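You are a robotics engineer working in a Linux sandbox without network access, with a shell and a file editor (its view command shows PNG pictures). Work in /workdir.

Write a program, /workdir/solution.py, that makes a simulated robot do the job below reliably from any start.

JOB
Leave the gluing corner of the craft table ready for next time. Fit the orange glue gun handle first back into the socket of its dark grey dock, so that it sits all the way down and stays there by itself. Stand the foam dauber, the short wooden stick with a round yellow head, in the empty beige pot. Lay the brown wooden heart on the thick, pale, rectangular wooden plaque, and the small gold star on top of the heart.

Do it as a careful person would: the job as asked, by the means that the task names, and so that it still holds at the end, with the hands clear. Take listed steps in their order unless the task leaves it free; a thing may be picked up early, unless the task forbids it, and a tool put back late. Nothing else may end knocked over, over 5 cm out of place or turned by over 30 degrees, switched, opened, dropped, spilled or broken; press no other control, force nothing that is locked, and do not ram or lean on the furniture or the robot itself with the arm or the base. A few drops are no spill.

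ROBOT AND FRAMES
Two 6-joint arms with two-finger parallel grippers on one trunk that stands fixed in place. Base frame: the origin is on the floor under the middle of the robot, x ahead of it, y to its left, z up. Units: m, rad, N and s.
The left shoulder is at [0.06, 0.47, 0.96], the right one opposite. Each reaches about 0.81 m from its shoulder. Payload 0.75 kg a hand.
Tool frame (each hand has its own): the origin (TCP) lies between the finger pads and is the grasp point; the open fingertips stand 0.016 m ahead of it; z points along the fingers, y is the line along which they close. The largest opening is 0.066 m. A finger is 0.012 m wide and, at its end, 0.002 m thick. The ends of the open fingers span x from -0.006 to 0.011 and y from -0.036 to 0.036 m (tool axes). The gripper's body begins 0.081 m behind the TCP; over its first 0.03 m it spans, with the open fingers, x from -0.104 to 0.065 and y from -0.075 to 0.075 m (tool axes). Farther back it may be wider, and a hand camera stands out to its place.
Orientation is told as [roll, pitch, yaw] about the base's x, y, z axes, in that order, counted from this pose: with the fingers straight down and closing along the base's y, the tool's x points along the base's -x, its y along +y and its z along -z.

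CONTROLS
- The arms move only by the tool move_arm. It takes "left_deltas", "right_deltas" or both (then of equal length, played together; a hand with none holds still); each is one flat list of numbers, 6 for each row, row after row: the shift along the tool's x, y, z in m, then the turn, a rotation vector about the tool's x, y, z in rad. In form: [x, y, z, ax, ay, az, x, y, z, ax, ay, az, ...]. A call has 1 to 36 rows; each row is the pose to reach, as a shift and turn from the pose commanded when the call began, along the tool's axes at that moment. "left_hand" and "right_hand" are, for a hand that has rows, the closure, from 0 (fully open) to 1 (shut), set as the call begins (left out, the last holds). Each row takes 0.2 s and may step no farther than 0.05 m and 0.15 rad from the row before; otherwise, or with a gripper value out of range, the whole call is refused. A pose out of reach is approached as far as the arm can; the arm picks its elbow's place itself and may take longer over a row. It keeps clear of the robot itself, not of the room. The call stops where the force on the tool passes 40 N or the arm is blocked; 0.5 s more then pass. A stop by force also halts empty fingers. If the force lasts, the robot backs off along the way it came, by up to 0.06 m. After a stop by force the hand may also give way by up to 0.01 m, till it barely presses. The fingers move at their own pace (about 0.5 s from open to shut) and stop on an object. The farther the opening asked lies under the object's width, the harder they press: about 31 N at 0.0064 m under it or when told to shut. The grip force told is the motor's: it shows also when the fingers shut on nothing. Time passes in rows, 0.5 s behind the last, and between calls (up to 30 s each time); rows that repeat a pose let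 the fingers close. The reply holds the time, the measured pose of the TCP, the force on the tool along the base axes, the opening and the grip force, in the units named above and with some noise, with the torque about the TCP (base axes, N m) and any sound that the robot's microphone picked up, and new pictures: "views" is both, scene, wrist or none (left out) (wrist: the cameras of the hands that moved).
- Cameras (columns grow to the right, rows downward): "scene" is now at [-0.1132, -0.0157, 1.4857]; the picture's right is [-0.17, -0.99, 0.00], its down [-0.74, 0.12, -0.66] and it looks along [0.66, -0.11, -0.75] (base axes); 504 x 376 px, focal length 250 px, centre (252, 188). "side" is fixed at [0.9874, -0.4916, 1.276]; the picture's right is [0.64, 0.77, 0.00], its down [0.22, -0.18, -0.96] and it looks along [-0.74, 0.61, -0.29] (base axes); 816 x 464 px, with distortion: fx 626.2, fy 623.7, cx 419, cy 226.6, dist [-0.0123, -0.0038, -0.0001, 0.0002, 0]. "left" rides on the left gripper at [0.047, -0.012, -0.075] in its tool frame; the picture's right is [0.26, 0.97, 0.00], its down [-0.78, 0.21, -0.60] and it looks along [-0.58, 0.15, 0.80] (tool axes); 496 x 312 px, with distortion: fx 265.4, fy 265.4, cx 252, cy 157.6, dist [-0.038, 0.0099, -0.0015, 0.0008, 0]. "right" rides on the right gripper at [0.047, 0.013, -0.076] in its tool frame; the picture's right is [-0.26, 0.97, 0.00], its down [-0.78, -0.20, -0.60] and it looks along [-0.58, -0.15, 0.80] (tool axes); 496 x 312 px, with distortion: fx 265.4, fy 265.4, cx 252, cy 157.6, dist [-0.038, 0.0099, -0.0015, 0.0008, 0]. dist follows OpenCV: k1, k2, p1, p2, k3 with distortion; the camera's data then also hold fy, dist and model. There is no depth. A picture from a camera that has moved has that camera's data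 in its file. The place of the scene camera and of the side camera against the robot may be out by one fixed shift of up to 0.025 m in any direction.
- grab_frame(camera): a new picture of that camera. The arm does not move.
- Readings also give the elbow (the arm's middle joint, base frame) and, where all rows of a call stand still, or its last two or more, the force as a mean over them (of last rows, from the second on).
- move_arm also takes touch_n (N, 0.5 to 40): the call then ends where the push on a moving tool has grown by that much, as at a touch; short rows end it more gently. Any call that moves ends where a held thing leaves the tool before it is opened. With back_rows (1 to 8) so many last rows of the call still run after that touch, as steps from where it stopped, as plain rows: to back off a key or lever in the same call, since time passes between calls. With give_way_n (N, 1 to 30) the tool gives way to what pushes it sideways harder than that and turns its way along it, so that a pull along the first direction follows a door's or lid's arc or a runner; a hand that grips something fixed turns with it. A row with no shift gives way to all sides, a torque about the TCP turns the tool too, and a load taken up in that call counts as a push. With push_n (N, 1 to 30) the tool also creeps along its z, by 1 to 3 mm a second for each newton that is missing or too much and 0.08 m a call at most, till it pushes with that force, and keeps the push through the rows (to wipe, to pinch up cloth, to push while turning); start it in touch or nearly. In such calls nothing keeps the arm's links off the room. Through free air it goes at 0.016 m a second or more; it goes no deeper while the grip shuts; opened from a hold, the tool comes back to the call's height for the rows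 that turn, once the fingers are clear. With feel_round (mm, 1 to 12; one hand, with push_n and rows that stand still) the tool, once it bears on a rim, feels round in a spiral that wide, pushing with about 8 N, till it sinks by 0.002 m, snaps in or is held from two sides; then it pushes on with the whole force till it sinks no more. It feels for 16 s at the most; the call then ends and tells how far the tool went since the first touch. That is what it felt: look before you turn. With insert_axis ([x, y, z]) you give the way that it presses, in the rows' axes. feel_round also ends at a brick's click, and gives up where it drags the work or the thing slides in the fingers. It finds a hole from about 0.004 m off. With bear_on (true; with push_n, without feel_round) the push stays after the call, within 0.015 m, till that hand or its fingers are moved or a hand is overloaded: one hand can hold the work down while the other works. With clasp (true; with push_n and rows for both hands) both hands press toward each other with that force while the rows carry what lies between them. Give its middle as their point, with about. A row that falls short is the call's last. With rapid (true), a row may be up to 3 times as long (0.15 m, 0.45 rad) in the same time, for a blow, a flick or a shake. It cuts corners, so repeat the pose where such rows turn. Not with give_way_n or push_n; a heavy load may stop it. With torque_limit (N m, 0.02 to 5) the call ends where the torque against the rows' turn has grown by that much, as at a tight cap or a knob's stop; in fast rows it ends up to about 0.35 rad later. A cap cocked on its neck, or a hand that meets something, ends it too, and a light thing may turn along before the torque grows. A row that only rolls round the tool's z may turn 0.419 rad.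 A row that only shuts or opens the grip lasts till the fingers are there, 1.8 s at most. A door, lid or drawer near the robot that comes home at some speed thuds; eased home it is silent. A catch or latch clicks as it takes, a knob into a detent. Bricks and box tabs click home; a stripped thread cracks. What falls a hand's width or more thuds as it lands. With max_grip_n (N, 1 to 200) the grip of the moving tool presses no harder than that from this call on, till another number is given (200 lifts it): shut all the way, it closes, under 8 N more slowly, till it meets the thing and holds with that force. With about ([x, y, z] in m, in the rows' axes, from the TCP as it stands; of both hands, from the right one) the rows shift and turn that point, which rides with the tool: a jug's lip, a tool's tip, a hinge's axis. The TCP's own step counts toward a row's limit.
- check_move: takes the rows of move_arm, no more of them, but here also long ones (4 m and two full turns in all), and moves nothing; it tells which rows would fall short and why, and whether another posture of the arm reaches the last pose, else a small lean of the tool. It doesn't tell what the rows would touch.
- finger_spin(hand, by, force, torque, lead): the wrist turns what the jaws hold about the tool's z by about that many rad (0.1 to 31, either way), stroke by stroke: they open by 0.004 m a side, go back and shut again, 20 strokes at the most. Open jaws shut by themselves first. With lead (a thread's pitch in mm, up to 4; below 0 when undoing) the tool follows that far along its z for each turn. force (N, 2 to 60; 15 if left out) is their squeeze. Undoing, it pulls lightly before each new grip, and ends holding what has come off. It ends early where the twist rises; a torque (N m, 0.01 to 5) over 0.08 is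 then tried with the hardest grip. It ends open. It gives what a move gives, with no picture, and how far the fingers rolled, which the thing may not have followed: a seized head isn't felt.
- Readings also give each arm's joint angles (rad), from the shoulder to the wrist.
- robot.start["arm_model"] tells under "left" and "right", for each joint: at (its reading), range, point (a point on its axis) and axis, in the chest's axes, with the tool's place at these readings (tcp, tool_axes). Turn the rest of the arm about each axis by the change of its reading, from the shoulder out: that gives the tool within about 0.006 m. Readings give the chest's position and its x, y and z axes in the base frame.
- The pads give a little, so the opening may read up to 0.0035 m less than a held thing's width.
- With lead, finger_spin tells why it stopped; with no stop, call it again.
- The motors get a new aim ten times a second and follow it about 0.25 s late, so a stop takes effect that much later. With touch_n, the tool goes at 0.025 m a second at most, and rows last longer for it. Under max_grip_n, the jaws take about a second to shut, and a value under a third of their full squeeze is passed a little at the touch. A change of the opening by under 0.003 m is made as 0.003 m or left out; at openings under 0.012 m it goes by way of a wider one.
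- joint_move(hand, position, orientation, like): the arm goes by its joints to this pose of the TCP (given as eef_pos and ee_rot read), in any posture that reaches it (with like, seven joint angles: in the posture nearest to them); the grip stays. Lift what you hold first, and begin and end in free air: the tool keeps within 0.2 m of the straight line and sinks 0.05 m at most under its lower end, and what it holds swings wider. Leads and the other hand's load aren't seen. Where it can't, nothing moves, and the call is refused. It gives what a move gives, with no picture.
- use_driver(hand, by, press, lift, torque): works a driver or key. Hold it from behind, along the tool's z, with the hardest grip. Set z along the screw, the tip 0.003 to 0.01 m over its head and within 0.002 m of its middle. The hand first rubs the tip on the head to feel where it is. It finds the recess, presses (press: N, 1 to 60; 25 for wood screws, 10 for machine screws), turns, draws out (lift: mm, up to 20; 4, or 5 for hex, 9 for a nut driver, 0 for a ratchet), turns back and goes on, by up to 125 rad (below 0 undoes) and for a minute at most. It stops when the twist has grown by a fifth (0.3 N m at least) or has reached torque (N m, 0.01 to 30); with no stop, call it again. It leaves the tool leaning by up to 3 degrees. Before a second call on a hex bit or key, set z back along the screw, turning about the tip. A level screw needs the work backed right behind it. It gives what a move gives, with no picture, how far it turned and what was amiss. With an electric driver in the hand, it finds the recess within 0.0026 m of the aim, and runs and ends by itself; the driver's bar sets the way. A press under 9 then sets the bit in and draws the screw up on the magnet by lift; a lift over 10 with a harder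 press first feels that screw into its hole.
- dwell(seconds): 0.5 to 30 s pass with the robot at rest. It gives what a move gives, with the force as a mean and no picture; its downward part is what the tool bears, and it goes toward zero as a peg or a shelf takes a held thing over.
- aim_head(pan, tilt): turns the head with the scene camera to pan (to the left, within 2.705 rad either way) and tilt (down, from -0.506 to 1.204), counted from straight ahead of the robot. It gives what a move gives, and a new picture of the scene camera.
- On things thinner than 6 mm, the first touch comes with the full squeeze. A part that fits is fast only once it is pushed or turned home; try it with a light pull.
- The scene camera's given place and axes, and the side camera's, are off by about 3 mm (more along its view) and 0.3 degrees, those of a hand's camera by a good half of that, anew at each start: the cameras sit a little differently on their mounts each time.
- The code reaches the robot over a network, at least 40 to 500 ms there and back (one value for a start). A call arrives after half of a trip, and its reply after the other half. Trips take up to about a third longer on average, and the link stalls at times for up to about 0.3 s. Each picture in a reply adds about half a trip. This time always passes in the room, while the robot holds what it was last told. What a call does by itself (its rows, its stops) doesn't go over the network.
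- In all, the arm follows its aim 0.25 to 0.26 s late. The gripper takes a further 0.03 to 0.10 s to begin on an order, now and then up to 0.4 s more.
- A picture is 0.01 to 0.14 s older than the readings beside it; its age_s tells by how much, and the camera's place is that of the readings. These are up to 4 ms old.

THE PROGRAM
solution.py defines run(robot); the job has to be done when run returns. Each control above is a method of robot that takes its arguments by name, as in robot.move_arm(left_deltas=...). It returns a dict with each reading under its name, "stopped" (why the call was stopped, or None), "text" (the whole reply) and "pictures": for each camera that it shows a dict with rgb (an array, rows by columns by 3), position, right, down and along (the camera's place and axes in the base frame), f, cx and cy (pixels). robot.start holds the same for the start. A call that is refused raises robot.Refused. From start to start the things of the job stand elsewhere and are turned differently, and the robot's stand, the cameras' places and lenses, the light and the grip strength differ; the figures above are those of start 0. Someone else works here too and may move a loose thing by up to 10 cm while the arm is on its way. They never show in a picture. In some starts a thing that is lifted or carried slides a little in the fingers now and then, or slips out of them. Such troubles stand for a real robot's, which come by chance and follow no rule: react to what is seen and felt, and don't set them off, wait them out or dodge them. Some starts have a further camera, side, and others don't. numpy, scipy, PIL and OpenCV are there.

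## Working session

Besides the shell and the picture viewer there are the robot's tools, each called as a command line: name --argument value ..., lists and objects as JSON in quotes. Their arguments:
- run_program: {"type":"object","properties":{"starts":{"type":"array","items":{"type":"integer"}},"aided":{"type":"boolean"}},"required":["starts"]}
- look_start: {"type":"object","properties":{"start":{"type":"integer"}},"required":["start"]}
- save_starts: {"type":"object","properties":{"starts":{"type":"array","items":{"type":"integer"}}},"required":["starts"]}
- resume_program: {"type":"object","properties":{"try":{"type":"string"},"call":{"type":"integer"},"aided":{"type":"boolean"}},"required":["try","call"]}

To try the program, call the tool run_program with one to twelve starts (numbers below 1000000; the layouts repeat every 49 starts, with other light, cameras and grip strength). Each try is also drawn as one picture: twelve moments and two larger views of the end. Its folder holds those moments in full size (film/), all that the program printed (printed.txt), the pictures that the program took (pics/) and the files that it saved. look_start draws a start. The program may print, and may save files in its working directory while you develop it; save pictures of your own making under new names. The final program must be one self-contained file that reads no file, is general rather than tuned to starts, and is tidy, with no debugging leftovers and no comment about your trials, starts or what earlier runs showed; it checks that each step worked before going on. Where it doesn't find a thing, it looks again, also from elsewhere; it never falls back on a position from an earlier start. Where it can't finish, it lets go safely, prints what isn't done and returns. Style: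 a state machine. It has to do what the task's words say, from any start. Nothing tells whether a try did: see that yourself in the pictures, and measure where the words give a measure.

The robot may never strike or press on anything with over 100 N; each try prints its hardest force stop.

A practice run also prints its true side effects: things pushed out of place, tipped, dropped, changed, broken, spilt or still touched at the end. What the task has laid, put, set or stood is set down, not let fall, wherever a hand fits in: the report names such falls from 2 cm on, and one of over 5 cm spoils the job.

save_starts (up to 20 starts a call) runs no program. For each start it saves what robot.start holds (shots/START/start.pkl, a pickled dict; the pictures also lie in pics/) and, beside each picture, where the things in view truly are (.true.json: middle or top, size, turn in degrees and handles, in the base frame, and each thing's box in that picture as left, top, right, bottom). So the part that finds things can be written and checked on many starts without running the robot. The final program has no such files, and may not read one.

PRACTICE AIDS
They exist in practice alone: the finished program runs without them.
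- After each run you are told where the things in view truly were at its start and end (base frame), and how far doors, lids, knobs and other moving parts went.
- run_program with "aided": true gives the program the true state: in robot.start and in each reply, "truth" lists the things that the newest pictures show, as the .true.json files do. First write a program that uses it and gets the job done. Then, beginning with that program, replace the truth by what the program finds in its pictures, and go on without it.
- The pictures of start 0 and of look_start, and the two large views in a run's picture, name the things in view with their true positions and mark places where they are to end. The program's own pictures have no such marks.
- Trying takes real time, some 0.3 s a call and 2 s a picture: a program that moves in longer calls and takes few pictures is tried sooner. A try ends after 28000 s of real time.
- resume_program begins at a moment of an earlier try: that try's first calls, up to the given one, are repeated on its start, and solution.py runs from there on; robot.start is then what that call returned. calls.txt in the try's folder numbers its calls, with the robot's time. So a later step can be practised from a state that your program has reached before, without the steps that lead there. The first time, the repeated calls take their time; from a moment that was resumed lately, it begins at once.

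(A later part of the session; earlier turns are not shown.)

```bash
cd /workdir; cat src/p5_planning* src/p6_motion*
```

```text
# ---------------------------------------------------------------------------------- planning

STAND_OFF = 0.07
SAFE_HEIGHT = 0.11   # at which hand and load pass over things that may have been moved unseen

# One carry: a hand, its grasp, the poses in which the thing may end, and whether that is only a stop on the way.
Leg = namedtuple('Leg', 'side grasp goals relay')


class Clutter:
    """What one arm, and the thing that it holds, must keep clear of."""

    def __init__(self, world, side, without=(), other_parked=False, loaded=True):
        self.side = side
        self.held = [(SHAPES[name].solids, world.in_hand(name)) for name in world.holder
                     if loaded and world.holder[name] == side]
        self.things = [(SHAPES[name].solids, T) for name, T in world.things(without).items()]
        self.points = np.vstack([apply(T, body.points) for body, T in self.things] + [-Z])
        other = arm_parts(OTHER[side], PARKED, OPEN) if other_parked else world.arm(OTHER[side], with_load=True)
        self.other_arm = cKDTree(np.vstack([apply(T, body.points) for body, T in other]))
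        self.into_dock = inv(world.thing('dock')) if 'dock' in world.known else None

    def parts(self, q, opening):
        parts = arm_parts(self.side, q, opening)
        return parts + [(body, parts[2][1] @ in_hand) for body, in_hand in self.held]

    def height(self, q, opening):
        """How high the hand and its load are above the table."""
        return min(apply(T, body.corners)[:, 2].min() for body, T in self.parts(q, opening)[2:]) - TABLE

    def gap(self, q, opening, floor):
        """The least clearance at joint angles q; floor is the height from which it counts for fingers and load."""
        parts = self.parts(q, opening)
        tips = np.vstack([apply(T, FINGER_TIP) for _, T in parts[3:5]])
        gaps = [body.gap((tips - T[:3, 3]) @ T[:3, :3]) for body, T in self.things]
        for (body, T), height in zip(parts, (0.03, 0.08, max(floor, 0.015), floor, floor, floor)):
            points = apply(T, body.points[::3])
            near = self.points[norm(self.points - points.mean(0), axis=1) < 0.22]
            gaps += [body.gap((near - T[:3, 3]) @ T[:3, :3]), apply(T, body.corners)[:, 2].min() - TABLE - height,
                     self.other_arm.query(points[::2], distance_upper_bound=0.1)[0].min() - 0.035]
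            if self.into_dock is not None:
                gaps.append(FITTINGS.gap(apply(self.into_dock, points)))
        return min(gaps)

    def gap_at(self, tool, opening, floor=-1.0):
        return self.gap(joint_angles(self.side, tool), opening, floor)


def backed_off(tool, distance):
    """Tool poses moved back and up, in the plane between the fingers."""
    up = Z - tool[..., :3, 1] * tool[..., 2:3, 1]
    out = tool.copy()
    out[..., :3, 3] += distance * unit(up - tool[..., :3, 2])
    return out


def reach_cost(side, tool, rise, slack=0.0):
    """The strain of working at tool poses: there, lifted, and backed off."""
    return (strain(side, tool, slack) + 0.3 * strain(side, shift(rise * Z) @ tool, slack + 0.03)
            + 0.2 * strain(side, backed_off(tool, STAND_OFF), slack + 0.03))


def swing_cost(side, start, end):
    """The cost of rolling the wrist between two tool poses; a long roll would tip the load."""
    roll = np.abs(joint_angles(side, start)[..., 5] - joint_angles(side, end)[..., 5])
    return np.where(roll < 2.4, 0.15 * roll ** 2, np.inf)


def goal_poses(step, support):
    """The poses in which the step's thing may end; the gun's nozzle belongs over the drip pad."""
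    yaws = [0] if step.thing == 'gun' else range(0, 360, 10)
    return np.array([support @ shift(step.seat) @ turn(yaw * DEG * Z) for yaw in yaws])


def lowest_first(costs, count):
    """The indices of the lowest finite costs."""
    order = np.argsort(costs, axis=None)[:count]
    return [np.unravel_index(k, costs.shape) for k in order if np.isfinite(costs.flat[k])]


class CarryPlanner:
    """Chooses hand and grasp for a step, with a stop for a new grasp where one carry can't do it."""

    def __init__(self, world, step):
        self.world, self.step, self.name, self.grasps = world, step, step.thing, GRASPS[step.thing]
        self.clutter = {side: Clutter(world, side, step[:2], other_parked=True, loaded=False) for side in SIDES}
        self.support, self.rise = world.thing(step.support), step.rim + HOVER
        self.support_points = apply(self.support, SHAPES[step.support].solids.points)

    def crowding(self, side, thing, tool, opening, least=0.005):
        """The cost of having little room round the hand at a thing's place; infinite if it would touch."""
        lowest = min(apply(T, FINGER_BODY.corners)[:, 2].min() for T in finger_poses(tool, opening))
        if lowest < TABLE - 0.002:
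            return np.inf
        gap = 1.0
        own = apply(thing, SHAPES[self.name].solids.points)
        entry = entry_pose(self.name, thing, tool)
        for pose in (tool, *(backed_off(entry, distance) for distance in (0.004, 0.015, 0.035, STAND_OFF))):
            parts = [(FINGER_BODY, T) for T in finger_poses(pose, opening)] + [(HAND_BODY, pose)]
            rests_on = self.support_points[self.support_points[:, 2] > thing[2, 3] + 0.003]
            gap = min(gap, self.clutter[side].gap_at(pose, opening),
                      *(body.gap(apply(inv(T), rests_on)) + 0.003 for body, T in parts))
            if gap < least or pose is not tool and min(body.gap(apply(inv(T), own)) for body, T in parts) < 0.001:
                return np.inf
        return (max(0.025 - gap, 0) / 0.011) ** 2

    def best_end(self, side, grasp, poses, opening, start=None, least=0.005, slack=0.0):
        """The cost and the pose of the easiest of several places for a thing that is held in this grasp."""
        costs = reach_cost(side, poses @ grasp, self.rise, slack)
        if start is not None:
            costs += swing_cost(side, start, poses @ grasp)
        best = (np.inf, None)
        for k in lowest_first(costs, 14):
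            if costs[k] < best[0]:
                best = cheaper(best, (costs[k] + self.crowding(side, poses[k], poses[k] @ grasp, opening, least), poses[k]))
        return best

    def plan(self, shunned=()):
        """The next leg, or None; shunned lists hands and grasps that have failed."""
        now, goals = self.world.thing(self.name), goal_poses(self.step, self.support)
        costs = {side: self.grasps.costs.copy() for side in SIDES}
        for side, grasp in shunned:
            costs[side] += 2.0 * (norm(self.grasps.poses[:, :3, :3] - grasp[:3, :3], axis=(1, 2)) < 0.5)
        best = (np.inf, None)
        picks, places = now @ self.grasps.poses, goals[:, None] @ self.grasps.poses
        for side in SIDES:
            pick = costs[side] + reach_cost(side, picks, self.rise)
            place = (reach_cost(side, places, self.rise) + swing_cost(side, picks, places)).min(0)
            for k, in lowest_first(pick + place, 120):
                if pick[k] + place[k] < best[0]:
                    grasp = self.grasps.poses[k]
                    cost = pick[k] + self.crowding(side, now, picks[k], self.grasps.opening)
                    if cost < best[0]:
                        cost += self.best_end(side, grasp, goals, self.grasps.release, picks[k])[0]
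                    best = cheaper(best, (cost, Leg(side, grasp, goals, False)))
        if best[0] > 6:
            best = cheaper(best, self.plan_relay(now, goals, costs))
        return best[1]

    def free_stops(self):
        """Upright poses on the bare table that leave the thing some room."""
        points, shape = np.vstack([self.clutter['left'].points, self.support_points]), SHAPES[self.name]
        yaws = np.array([turn(yaw * DEG * Z) for yaw in range(0, 360, 15)])
        stops = []
        for spot in self.world.bare_spots(self.name):
            near = points[norm(points[:, :2] - spot[:2], axis=1) < shape.extent + 0.03]
            stops += [T for T in shift(spot) @ yaws if shape.solids.gap((near - T[:3, 3]) @ T[:3, :3]) > 0.015]
        return np.array(stops).reshape(-1, 4, 4)

    def best_stop(self, side, grasp, origin):
        """A place on the table for a held thing that can't go on in this grasp; failing that, where it came from."""
        stop = self.best_end(side, grasp, self.free_stops(), self.grasps.release, self.world.tool(side))[1]
        return origin if stop is None else stop

    def half_relay(self, ends, opening, costs, stops):
        """Hands and grasps that work at one of the ends, and a table of their costs with each of the stops."""
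        options, table = [], []
        for side in SIDES:
            bound = costs[side] + reach_cost(side, ends[:, None] @ self.grasps.poses, self.rise).min(0)
            tried = ((k, *self.best_end(side, self.grasps.poses[k], ends, opening)) for k, in lowest_first(bound, 400))
            for k, cost, end in itertools.islice((option for option in tried if option[1] < np.inf), 40):
                grasp = self.grasps.poses[k]
                swing = swing_cost(side, end @ grasp, stops @ grasp) if len(ends) == 1 else 0
                options.append((side, grasp))
                table.append(costs[side][k] + cost + reach_cost(side, stops @ grasp, HOVER) + swing)
        return options, np.array(table + [np.full(len(stops), np.inf)])

    def plan_relay(self, now, goals, costs):
        """The cost of two legs by way of a stop on the table, and the first of them."""
        stops, best = self.free_stops(), (np.inf, None)
        halves = (self.half_relay(now[None], self.grasps.opening, costs, stops),
                  self.half_relay(goals, self.grasps.release, costs, stops))
        bound = sum(table.min(0) for _, table in halves)
        for s, in lowest_first(bound, 100):
            if bound[s] >= best[0]:
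                break
            chosen = [cheaper(*((table[k, s] + self.crowding(options[k][0], stops[s], stops[s] @ options[k][1],
                                                              self.grasps.opening), options[k])
                                for k, in lowest_first(table[:, s], 4))) for options, table in halves]
            turned = np.array([stops[s] @ turn(yaw * DEG * Z) for yaw in (0, -5, 5)])
            best = cheaper(best, (chosen[0][0] + chosen[1][0], Leg(*chosen[0][1], turned, True)))
        return best


def joint_path(vias, step):
    """Joint angles along straight pieces between the vias, no more than step apart."""
    pieces = [np.linspace(a, b, int(norm((b - a) * [1, 1, 0.7, 0.4, 0.4, 0.3]) / step) + 2)[1:]
              for a, b in zip(vias, vias[1:])]
    return np.vstack(pieces)


def find_route(clutter, start, goal, opening):
    """A free way between two postures, as a list of vias: straight, over the top, or round about."""
    floor = min(0.03 if clutter.held else 0.16, clutter.height(start, opening), clutter.height(goal, opening)) - 0.025
    need = min(0.022, clutter.gap(start, opening, floor) - 0.003, clutter.gap(goal, opening, floor) - 0.003)
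    lift, draw = np.array([0, -1, 0, 0, 0.5, 0]), np.array([0, -1, 1, 0, 0, 0])
    ends = [tool_pose(clutter.side, q) for q in (start, goal)]
    rises = [max(SAFE_HEIGHT - clutter.height(q, opening), 0) for q in (start, goal)]
    raised = [joint_angles(clutter.side, shift(rise * Z) @ T) for rise, T in zip(rises, ends) if rise > 0.01]
    ways = [raised, []] if norm(ends[0][:2, 3] - ends[1][:2, 3]) > 0.05 else [[]]
    for a in (0.06, 0.12, 0.2, 0.3, 0.45, 0.6):
        for up in (lift, (lift + draw) / 2, draw):
            ways += [[(start + goal) / 2 + a * up], [start + a * up, goal + a * up]]
    chance = np.random.default_rng(0)
    for _ in range(40):
        ways.append([q + chance.uniform(0, 0.5) * lift + chance.normal(0, 0.15, 6) for q in (start, goal)])
    for way in ways:
        path = joint_path([start, *way, goal], 0.035)
        easy = all(np.isfinite(strain(clutter.side, tool_pose(clutter.side, q), 0.12)) for q in way)
        if easy and all(clutter.gap(q, opening, floor) >= need for q in np.vstack([path[2::5], path])):
            return [start, *way, goal]
    return None


def viewpoints(world, side, target, distance, elevation, avoid=()):
    """Tool poses that give this hand's camera a free view of the target, the best first.

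    Views along the directions in avoid come late.
    """
    rolls = np.array([turn(roll * DEG * Z) @ turn(-5 * DEG * X) for roll in range(0, 360, 20)])
    cameras, costs = [], []
    for scale, rise, heading in itertools.product((0.85, 1, 1.2, 1.45), range(20, 90, 10), range(0, 360, 15)):
        outward = turn(heading * DEG * Z) @ turn((90 + rise) * DEG * Y)
        cameras.append(shift(target) @ outward @ shift(-scale * distance * Z) @ rolls)
        again = sum(10 * max(outward[:3, 2] @ direction - 0.7, 0) for direction in avoid)
        costs.append((math.log(scale) / 0.25) ** 2 + ((rise - elevation) / 20) ** 2 + again)
    cameras = np.concatenate(cameras)
    tools = cameras @ inv(world.mount[side])
    travel = norm(joint_angles(side, tools) - world.joints(side), axis=1)
    costs = np.repeat(costs, len(rolls)) + strain(side, tools) + 0.4 * travel
    clutter = Clutter(world, side)
    screens = [(SHAPES[name].solids, T) for name, T in world.things().items()] + world.arm(OTHER[side])
    screens = [(body, inv(T)) for body, T in screens if body.gap(apply(inv(T), target[None])) > 0.02]
    aims = target + np.vstack([0.02 * circle(Z, 4), 0 * Z])
    for k, in lowest_first(costs, 400):
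        eye = cameras[k][:3, 3]
        hidden = np.any([body.hides(apply(T, eye), apply(T, aims)) for body, T in screens], axis=0)
        if hidden.sum() <= 1 and clutter.gap_at(tools[k], OPEN, floor=0.06) > 0.035:
            yield tools[k]


# ---------------------------------------------------------------------------------- moving

FAST, GENTLE, SLOW = 0.036, 0.016, 0.006   # metres a row


class Setback(Exception):
    """A step didn't go as planned."""


class Lag:
    """How far each joint's reading trails its command: by a sag, and by friction against the way it last turned."""

    def __init__(self):
        friction = np.array([0.003, 0.016, 0.0045, 0.003, 0.005, 0.004])
        self.mean = np.c_[[0, 0.004, 0.002, 0, 0, 0], friction]
        self.P = np.array([np.diag([0.01, 0.3 * play]) ** 2 for play in friction])
        self.heading = np.zeros(6)

    def at(self, heading):
        return self.mean[:, 0] - heading * self.mean[:, 1]

    def learn(self, lag, wanted, moved):
        """Takes in the lag after a move; a joint that has stuck has more friction than its lag shows."""
        stuck = (abs(wanted) > 0.002) & (moved / np.where(wanted, wanted, 1) < 0.3)
        self.P[:, 0, 0] += 0.0015 ** 2 + (0.02 * norm(wanted)) ** 2
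        H = np.c_[np.ones(6), -self.heading]
        PH = np.einsum('jab,jb->ja', self.P, H)
        gain = PH / ((H * PH).sum(1) + np.where(abs(wanted) > 0.002, 0.002, 0.01) ** 2)[:, None]
        self.mean += gain * (lag - 0.003 * stuck * self.heading - self.at(self.heading))[:, None]
        self.mean[:, 1] = np.clip(self.mean[:, 1], 0, 0.03)
        self.P -= gain[:, :, None] * PH[:, None, :]


class Driver:
    """Moves the arms to true poses, making up for the sag and the friction of their joints."""

    def __init__(self, robot, world):
        self.robot, self.world = robot, world
        self.aim = {side: world.q[side].copy() for side in SIDES}
        self.lag = {side: Lag() for side in SIDES}

    def call(self, control, **arguments):
        try:
            reply = getattr(self.robot, control)(**arguments)
        except self.robot.Refused as refusal:
            raise Setback(f'{control} was refused: {refusal}') from refusal
        if 'left_eef_pos' in reply:
            self.world.read(reply)
        return reply

    def picture(self, camera):
        """A picture together with fresh readings."""
        side, views = (camera, 'wrist') if camera in SIDES else (next(iter(self.world.holder.values()), 'left'), 'scene')
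        return View(camera, self.send(side, [self.aim[side]], views=views)['pictures'][camera])

    def send(self, side, aims, **options):
        """One call that commands these joint angles, a row for each."""
        origin = inv(tool_pose(side, self.aim[side]))
        rows = [difference(origin @ tool_pose(side, q), IDENTITY) for q in aims]
        reply = self.call('move_arm', **{f'{side}_deltas': np.ravel(rows).tolist()}, **options)
        self.aim[side] = aims[-1]
        trouble = reply['stopped'] or ('out of reach' in reply['text'] and 'out of reach')
        if trouble:
            self.lag[side].heading[:] = 0
            self.aim[side] = self.world.q[side].copy()
            raise Setback(f'the {side} arm was stopped: {trouble}')
        for name, holder in self.world.holder.items():
            if f'{holder}_hand' not in options and self.world.opening[holder] < GRASPS[name].widths[0]:
                raise Setback(f'the {name} has slipped out')
        return reply

    def follow(self, side, path, pace, in_touch=False, **options):
        """Moves the joint readings along a finely spaced path, easing in and out."""
        lag, start = self.lag[side], self.world.q[side]
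        aims = [self.aim[side]]
        for before, q in zip([start, *path], path):
            lag.heading = np.clip(lag.heading + (q - before) / 0.002, -1, 1)
            aims.append(q - lag.at(lag.heading))
        poses = [tool_pose(side, q) for q in aims]
        steps = np.array([difference(a, b) for a, b in zip(poses[1:], poses)])
        effort = np.maximum(norm(steps[:, :3], axis=1) / pace, norm(steps[:, 3:], axis=1) / min(4 * pace, 0.115))
        marks = np.r_[0, np.cumsum(effort + 1e-9)]
        paces = np.minimum(np.convolve(np.ones(math.ceil(marks[-1])), [0.3, 0.4, 0.3]), 1)
        times = np.cumsum(paces) / paces.sum() * marks[-1]
        rows = np.array([np.interp(times, marks, column) for column in np.transpose(aims)]).T
        rows = np.vstack([rows, rows[-1], rows[-1]])
        for chunk in np.array_split(rows, math.ceil(len(rows) / 24)):
            self.send(side, chunk, **options)
        if not in_touch:
            lag.learn(self.world.q[side] - self.aim[side], path[-1] - start, self.world.q[side] - start)

    def travel(self, side, goal, **options):
        """Goes by a free route to true joint angles."""
        world = self.world
        clutter = Clutter(world, side)
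        vias = find_route(clutter, world.joints(side), goal, world.opening[side] if clutter.held else OPEN)
        if vias is None:
            raise Setback(f'there is no free way for the {side} arm')
        path = joint_path(vias, 0.02) + world.q[side] - world.joints(side)
        self.follow(side, path, 0.7 * FAST if clutter.held else FAST, **options)

    def slide(self, side, target, pace, **options):
        """Goes in a straight line to a true tool pose."""
        start = self.world.tool(side)
        step = difference(target, start)
        count = int(max(norm(step[:3]) / 0.005, norm(step[3:]) / 0.03)) + 1
        poses = np.array([nudge(start, step * (k + 1) / count) for k in range(count)])
        if not np.isfinite(strain(side, poses[-1], 0.14)):
            raise Setback(f'the {side} arm would be overstretched')
        self.follow(side, self.world.readings_for(side, poses), pace, **options)

    def arrive(self, side, target, pace, sideways, upright, point=PAD, **options):
        """Slides to a pose and corrects until a point of the tool is within both tolerances; returns what it is off."""
        for _ in range(4):
            self.slide(side, target, pace, **options)
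            error = apply(self.world.tool(side), point) - apply(target, point)
            if norm(error[:2]) < sideways and abs(error[2]) < upright:
                break
            pace, options = SLOW, {}
        return error

    def set_fingers(self, side, opening, force=200):
        self.send(side, [self.aim[side]] * 5, **{f'{side}_hand': float(1 - opening / OPEN)}, max_grip_n=force)

    def park(self, side):
        if norm(self.world.q[side] - PARKED) > 0.2:
            self.travel(side, PARKED, **{f'{side}_hand': 0.0})
```

```bash
cd /workdir; cat src/p7_job*
```

```text
# ---------------------------------------------------------------------------------- the job

State = enum.Enum('State', 'SURVEY PLAN SEARCH REACH GRIP CARRY LOWER RELEASE RECOVER INSPECT FINISH')
MOST_TRANSITIONS, MOST_PICKS, MOST_SEARCHES, MOST_LOWERINGS, MOST_INSPECTIONS = 250, 9, 8, 6, 3


class Job:
    """The state machine. Each state is a method that returns the next one."""

    def __init__(self, robot):
        self.world = World(robot.start)
        self.driver = Driver(robot, self.world)
        self.step = self.leg = self.seat = self.origin = None
        self.fallen, self.given_up = set(), set()
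        self.shunned = {step.thing: [] for step in STEPS}
        self.count = Counter()

    def run(self, state=State.SURVEY):
        for _ in range(MOST_TRANSITIONS):
            if state is State.FINISH:
                break
            try:
                state = getattr(self, state.name.lower())()
            except Setback as setback:
                print(f'{state.name}: {setback}')
                state = State.RECOVER
        self.finish()

    # Looking.

    def look(self, camera, wanted):
        """Takes a picture; returns the things that it bears out, and those that have moved or are gone.

        A flat thing shows too faintly to be called gone unless it is looked for.
        """
        world, view = self.world, self.driver.picture(camera)
        before = world.things()
        seen = world.see(view, wanted, self.fallen)
        changed = {name for name in world.known - seen - set(world.holder)
                   if (world.is_gone(view, name, 0.25) if name in wanted
                       else SHAPES[name].height > 0.03 and world.is_gone(view, name))}
        for name in seen - set(world.holder):
            if name not in before or norm(world.thing(name)[:3, 3] - before[name][:3, 3]) > 0.025:
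                changed.add(name)
            elif camera != 'scene' and world.outline(view, name)[2] > 0.5:
                world.confirmed.add(name)
        world.confirmed -= changed
        return seen, changed

    def free_hands(self, target):
        """The empty hands, the nearer first."""
        return sorted(set(SIDES) - set(self.world.holder.values()), key=lambda side: norm(SHOULDER[side] - target))

    def aim_hand(self, side, target, distance, elevation, avoid=()):
        """Points a hand's camera at a point; returns whether it found a way to."""
        for tool in itertools.islice(viewpoints(self.world, side, target, distance, elevation, avoid), 3):
            goal = joint_angles(side, tool)
            if find_route(Clutter(self.world, side), self.world.joints(side), goal, OPEN):
                self.driver.travel(side, goal, **{f'{side}_hand': 0.0})
                return True
        return False

    def look_at(self, target, wanted, distance=0.27, avoid=()):
        """Looks at a point with whichever free hand can; returns what look does, and the direction of view."""
        for side in self.free_hands(target):
            if OTHER[side] not in self.world.holder.values():
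                self.driver.park(OTHER[side])
            if self.aim_hand(side, target, distance, 55, avoid):
                return *self.look(side, wanted), unit(target - self.world.tool(side)[:3, 3])
        return set(), set(), Z

    def confirm(self, name):
        """Checks a thing from close by, from up to three directions; forgets it if it isn't there."""
        world, tried, misses = self.world, [], 0
        while name in world.known - world.confirmed and len(tried) < 3 and misses < 2:
            target = apply(world.thing(name), SHAPES[name].solids.points.mean(0))
            seen, changed, direction = self.look_at(target, {name}, 0.19 + SHAPES[name].extent, tried)
            tried.append(direction)
            misses += name in changed - seen
        if name not in world.confirmed:
            world.known.discard(name)
        return name in world.confirmed

    def missing(self):
        """The things whose places aren't sure, and that are still worth seeking."""
        sure = self.world.known & self.world.confirmed | set(self.world.holder)
        return [name for name in SHAPES if name not in sure and self.count['searches', name] < MOST_SEARCHES]

    def overview(self):
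        """Looks with the head, the free hands out of its way."""
        for side in self.free_hands(Z):
            self.driver.park(side)
        return self.look('scene', set(SHAPES) - set(self.world.holder))

    # Judging.

    def is_done(self, step):
        world = self.world
        if not {step.thing, step.support} <= world.known or step.thing in world.holder:
            return False
        on_support = inv(world.thing(step.support)) @ world.thing(step.thing)
        off = on_support[:3, 3] - step.seat
        return (norm(off[:2]) < step.play and abs(off[2]) < 0.005 and on_support[2, 2] > math.cos(12 * DEG)
                and (step.thing != 'gun' or on_support[0, 0] > 0.9))

    def goal(self):
        """Where the held thing is to end, by the latest that is known of its support."""
        return self.seat if self.leg.relay else self.world.thing(self.step.support) @ self.seat

    def backed_off_freely(self, side, tool, opening, most):
        """The tool pose backed off as far as the arm and the things around allow, up to the most."""
        clutter = Clutter(self.world, side)
        for distance in np.arange(most, 0.03, -0.015):
            pose = backed_off(tool, distance)
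            if np.isfinite(strain(side, pose, 0.03)) and clutter.gap_at(pose, opening) > 0.012:
                return pose
        return backed_off(tool, 0.04)

    # The states.

    def survey(self):
        for side in SIDES:
            self.driver.park(side)
        self.driver.call('aim_head', pan=0.0, tilt=0.85)
        self.overview()
        for side in SIDES:
            target = np.r_[np.mean(WORK_AREA, 0), TABLE] + 0.15 * SHOULDER[side] * Y - 0.04 * X
            if self.aim_hand(side, target, 0.34, 60):
                self.look(side, set(SHAPES))
            self.driver.park(side)
        return State.PLAN

    def plan(self):
        if self.missing():
            return State.SEARCH
        open_steps = [step for step in STEPS if not self.is_done(step) and step.thing not in self.given_up]
        if not open_steps:
            return State.INSPECT
        step = self.step = open_steps[0]
        self.count['picks', step.thing] += 1
        possible = {step.thing, step.support} <= self.world.known and step.support not in self.given_up
        self.leg = CarryPlanner(self.world, step).plan(self.shunned[step.thing]) if possible else None
        if self.leg is None or self.count['picks', step.thing] > MOST_PICKS:
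            self.given_up.add(step.thing)
            return State.PLAN
        return State.REACH

    def search(self):
        """Finds a missing thing: where it was last, with the head, then all over the table's corner."""
        world, name = self.world, self.missing()[0]
        self.count['searches', name] += 1
        last = world.thing(name)[:3, 3] if name in world.base else np.r_[np.mean(WORK_AREA, 0), TABLE]
        if not self.confirm(name):
            self.overview()
            places = sorted(world.table_points(0.13, 0.0), key=lambda place: norm(place - last))
            for target in [last, *places[:10]]:
                if self.confirm(name):
                    break
                self.look_at(target, {name}, avoid=[-Z] * (self.count['searches', name] % 2 == 0))
        self.count['searches', name] += 0 if self.confirm(name) else 2
        return State.CARRY if world.holder else State.PLAN

    def reach(self):
        """Brings the open fingers round the thing by stages, and draws back if it has been moved meanwhile."""
        world, name, (side, grasp, _, _) = self.world, self.step.thing, self.leg
        planned, entry = world.thing(name), entry_pose(name, IDENTITY, grasp)
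        self.driver.park(OTHER[side])
        far = self.backed_off_freely(side, planned @ entry, OPEN, 0.15)
        self.driver.travel(side, joint_angles(side, far), **{f'{side}_hand': 0.0})
        stages = [(backed_off(planned @ entry, 0.065), GENTLE, 0.008, 0.005),
                  (backed_off(planned @ entry, 0.028), GENTLE, 0.003, 0.005),
                  (backed_off(planned @ entry, 0.009), SLOW, 0.002, 0.005)]
        stages += [(planned @ entry, SLOW, 0.003, 0.0022)] * (name == 'heart')
        for stage, (pose, *care) in enumerate(stages):
            seen, changed = self.look(side, {name})
            moved = difference(world.thing(name), planned)
            lost = stage > 1 and name not in seen
            if changed or lost or norm(moved[:3]) > 0.012 or norm(moved[3:]) > 12 * DEG:
                if lost:
                    world.confirmed.discard(name)
                    self.shunned[name].append((side, grasp))
                self.driver.slide(side, far, GENTLE)
                return State.PLAN
            self.driver.arrive(side, world.thing(name) @ inv(planned) @ pose, *care,
                               **{f'{side}_hand': float(1 - GRASPS[name].opening / OPEN)})
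        target = world.thing(name) @ grasp
        if name == 'star':
            self.driver.slide(side, shift(-0.001 * Z) @ target, SLOW, in_touch=True)
        elif norm(self.driver.arrive(side, target, SLOW, 0.003, 0.0022)) > 0.006:
            raise Setback(f'the fingers are held up on their way round the {name}')
        return State.GRIP

    def grip(self):
        world, name, (side, grasp, _, _) = self.world, self.step.thing, self.leg
        grasps, self.origin = GRASPS[name], world.thing(name)
        self.driver.set_fingers(side, 0.0, grasps.force)
        if not grasps.widths[0] < world.opening[side] < grasps.widths[1]:
            self.shunned[name].append((side, grasp))
            raise Setback(f'the fingers have shut to {world.opening[side]:.3f} m, which does not fit the {name}')
        in_hand = inv(world.tool(side)) @ self.origin
        world.hold(name, side, shift(-(in_hand @ grasp)[1, 3] * Y) @ in_hand)
        self.fallen.discard(name)
        self.count['lowerings'] = 0
        self.lift()
        return State.CARRY

    def lift(self):
        """Raises the held thing straight up, clear of its support's rim if it is near that."""
        world, side, step = self.world, self.leg.side, self.step
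        thing, support = world.thing(step.thing), world.thing(step.support)
        near = norm(thing[:2, 3] - support[:2, 3]) < 0.035
        top = support[2, 3] + step.seat[2] + step.rim + HOVER if near else TABLE + 0.04
        rise = max(top - apply(thing, SHAPES[step.thing].solids.corners)[:, 2].min(), 0.005)
        self.driver.slide(side, shift(rise * Z) @ world.tool(side), 0.6 * GENTLE)

    def carry(self):
        """Takes the held thing to just over its place."""
        world, step, side = self.world, self.step, self.leg.side
        if self.missing():
            return State.SEARCH
        self.count['lowerings'] += 1
        if self.count['lowerings'] > MOST_LOWERINGS or step.support not in world.known:
            self.given_up.add(step.thing)
            return State.RECOVER
        self.driver.park(OTHER[side])
        world.may_slide(step.thing, 0.6)
        self.look(side, {step.thing})
        planner = CarryPlanner(world, step)
        goals = self.leg.goals if self.leg.relay else goal_poses(step, planner.support)
        grasp = inv(world.in_hand(step.thing))
        goal = planner.best_end(side, grasp, goals, planner.grasps.release, world.tool(side), least=0.002, slack=0.08)[1]
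        if goal is None:
            goal = planner.best_stop(side, grasp, self.origin)
            self.leg = self.leg._replace(goals=goal[None], relay=True)
        self.seat = goal if self.leg.relay else inv(planner.support) @ goal
        rise = 0.04 if self.leg.relay else step.rim + HOVER
        self.driver.travel(side, joint_angles(side, shift(rise * Z) @ goal @ grasp))
        return State.LOWER

    def lower(self):
        """Sets the held thing down by stages, watched by its own hand and by the other, or else by the head."""
        world, step, side = self.world, self.step, self.leg.side
        name, planned, rim = step.thing, self.goal(), 0.0 if self.leg.relay else step.rim
        wanted, cameras = {name} if self.leg.relay else {name, step.support}, [side]
        middle, distance = (planned[:3, 3] + (rim + 0.04) * Z, 0.27) if step.rim else (planned[:3, 3], 0.23)
        cameras.insert(0, OTHER[side] if self.aim_hand(OTHER[side], middle, distance, 35) else 'scene')
        tolerance = 0.006 if self.leg.relay else 0.002 if name == 'gun' else 0.003
        for height, leeway in ((rim + 0.016, 2), (rim + 0.007, 1), (rim - 0.012 if rim else 0.003, 1.5)):
            world.may_slide(name, 0.6)
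            for camera in cameras:
                self.look(camera, wanted)
            if self.missing() or norm(self.goal()[:3, 3] - planned[:3, 3]) > 0.015:
                self.lift()
                return State.CARRY
            in_hand = world.in_hand(name)
            target = shift(height * Z) @ self.goal() @ inv(in_hand)
            if height > rim:
                self.driver.arrive(side, target, SLOW, leeway * tolerance, 0.004, in_hand[:3, 3])
            else:
                self.driver.slide(side, target, SLOW, in_touch=True)
                if world.thing(name)[2, 3] > self.goal()[2, 3] + rim - 0.005:
                    raise Setback(f'the {name} has caught on the rim')
        if rim > 0.03:
            self.driver.arrive(side, shift(0.012 * Z) @ self.goal() @ inv(in_hand), 0.6 * GENTLE, 0.003, 0.005, in_hand[:3, 3])
        for depth in (0.002, 0.005):
            self.driver.slide(side, shift(-depth * Z) @ self.goal() @ inv(in_hand), SLOW, in_touch=True)
            if world.thing(name)[2, 3] < self.goal()[2, 3] + 0.0015:
                break
        if world.thing(name)[2, 3] > self.goal()[2, 3] + 0.007:
            raise Setback(f'the {name} does not go all the way down')
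        return State.RELEASE

    def release(self):
        """Opens the fingers, draws back and looks at the result."""
        world, name, side = self.world, self.step.thing, self.leg.side
        held, goal, opening = world.thing(name), self.goal(), GRASPS[name].release
        yaw = difference(held, goal)[5]
        world.put(name, nudge(goal, np.r_[held[:2, 3] - goal[:2, 3], 0, 0, 0, yaw]), SET_DOWN)
        world.confirmed.discard(name)
        self.driver.set_fingers(side, opening)
        tool = entry_pose(name, world.thing(name), world.tool(side))
        if name == 'heart':
            self.driver.slide(side, shift(0.002 * Z) @ tool, SLOW)
        self.driver.slide(side, backed_off(tool, 0.035), 0.6 * GENTLE)
        self.driver.slide(side, self.backed_off_freely(side, tool, OPEN, 0.13), GENTLE, **{f'{side}_hand': 0.0})
        self.look(side, {name})
        if norm(world.q[OTHER[side]] - PARKED) > 0.2:
            self.look(OTHER[side], {name})
        self.confirm(name)
        return State.PLAN

    def recover(self):
        """Gets the working hand free again: with its thing, if it still has it and may go on."""
        world = self.world
        self.count['recoveries'] += 1
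        if self.count['recoveries'] > 30:
            return State.FINISH
        for name, side in list(world.holder.items()):
            if world.opening[side] < GRASPS[name].widths[0]:
                world.put(name, shift(np.r_[world.thing(name)[:2, 3], TABLE]), NEWLY_FOUND)
                world.known.discard(name)
                self.fallen.add(name)
            elif name in self.given_up:
                self.put_back(name, side)
            else:
                self.lift()
                return State.CARRY
        for side in SIDES:
            self.draw_back(side)
        world.confirmed -= {self.step.thing} if self.step else set()
        return State.PLAN if world.overview else State.SURVEY

    def put_back(self, name, side):
        """Sets a held thing down on the table again."""
        world = self.world
        goal = CarryPlanner(world, self.step).best_stop(side, inv(world.in_hand(name)), self.origin)
        tool = goal @ inv(world.in_hand(name))
        self.lift()
        self.driver.travel(side, joint_angles(side, shift(0.04 * Z) @ tool))
        self.driver.arrive(side, tool, SLOW, 0.005, 0.003)
        world.put(name, goal, SET_DOWN)

    def draw_back(self, side):
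        """Opens an empty hand and takes it up from among the things."""
        tool = self.world.tool(side)
        if tool[2, 3] < TABLE + 0.2:
            self.driver.set_fingers(side, GRASPS[self.step.thing].release if self.step else OPEN)
            self.driver.slide(side, self.backed_off_freely(side, tool, OPEN, 0.1), 0.6 * GENTLE)

    def inspect(self):
        """With the hands clear, checks that what was done still holds."""
        self.count['inspections'] += 1
        self.overview()
        undone = [step for step in STEPS if not self.is_done(step) and step.thing not in self.given_up]
        return State.PLAN if (undone or self.missing()) and self.count['inspections'] < MOST_INSPECTIONS else State.FINISH

    def finish(self):
        """Leaves the hands empty and clear, and says what isn't done."""
        for side in SIDES:
            try:
                for name in [name for name, holder in self.world.holder.items() if holder == side]:
                    self.put_back(name, side)
                self.draw_back(side)
                self.driver.park(side)
            except Setback as setback:
                print(f'FINISH: {setback}')
        undone = [step.words for step in STEPS if not self.is_done(step)]
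        print('Not done: ' + '; '.join(undone) + '.' if undone else 'The gluing corner is ready.')


def run(robot):
    Job(robot).run()
```

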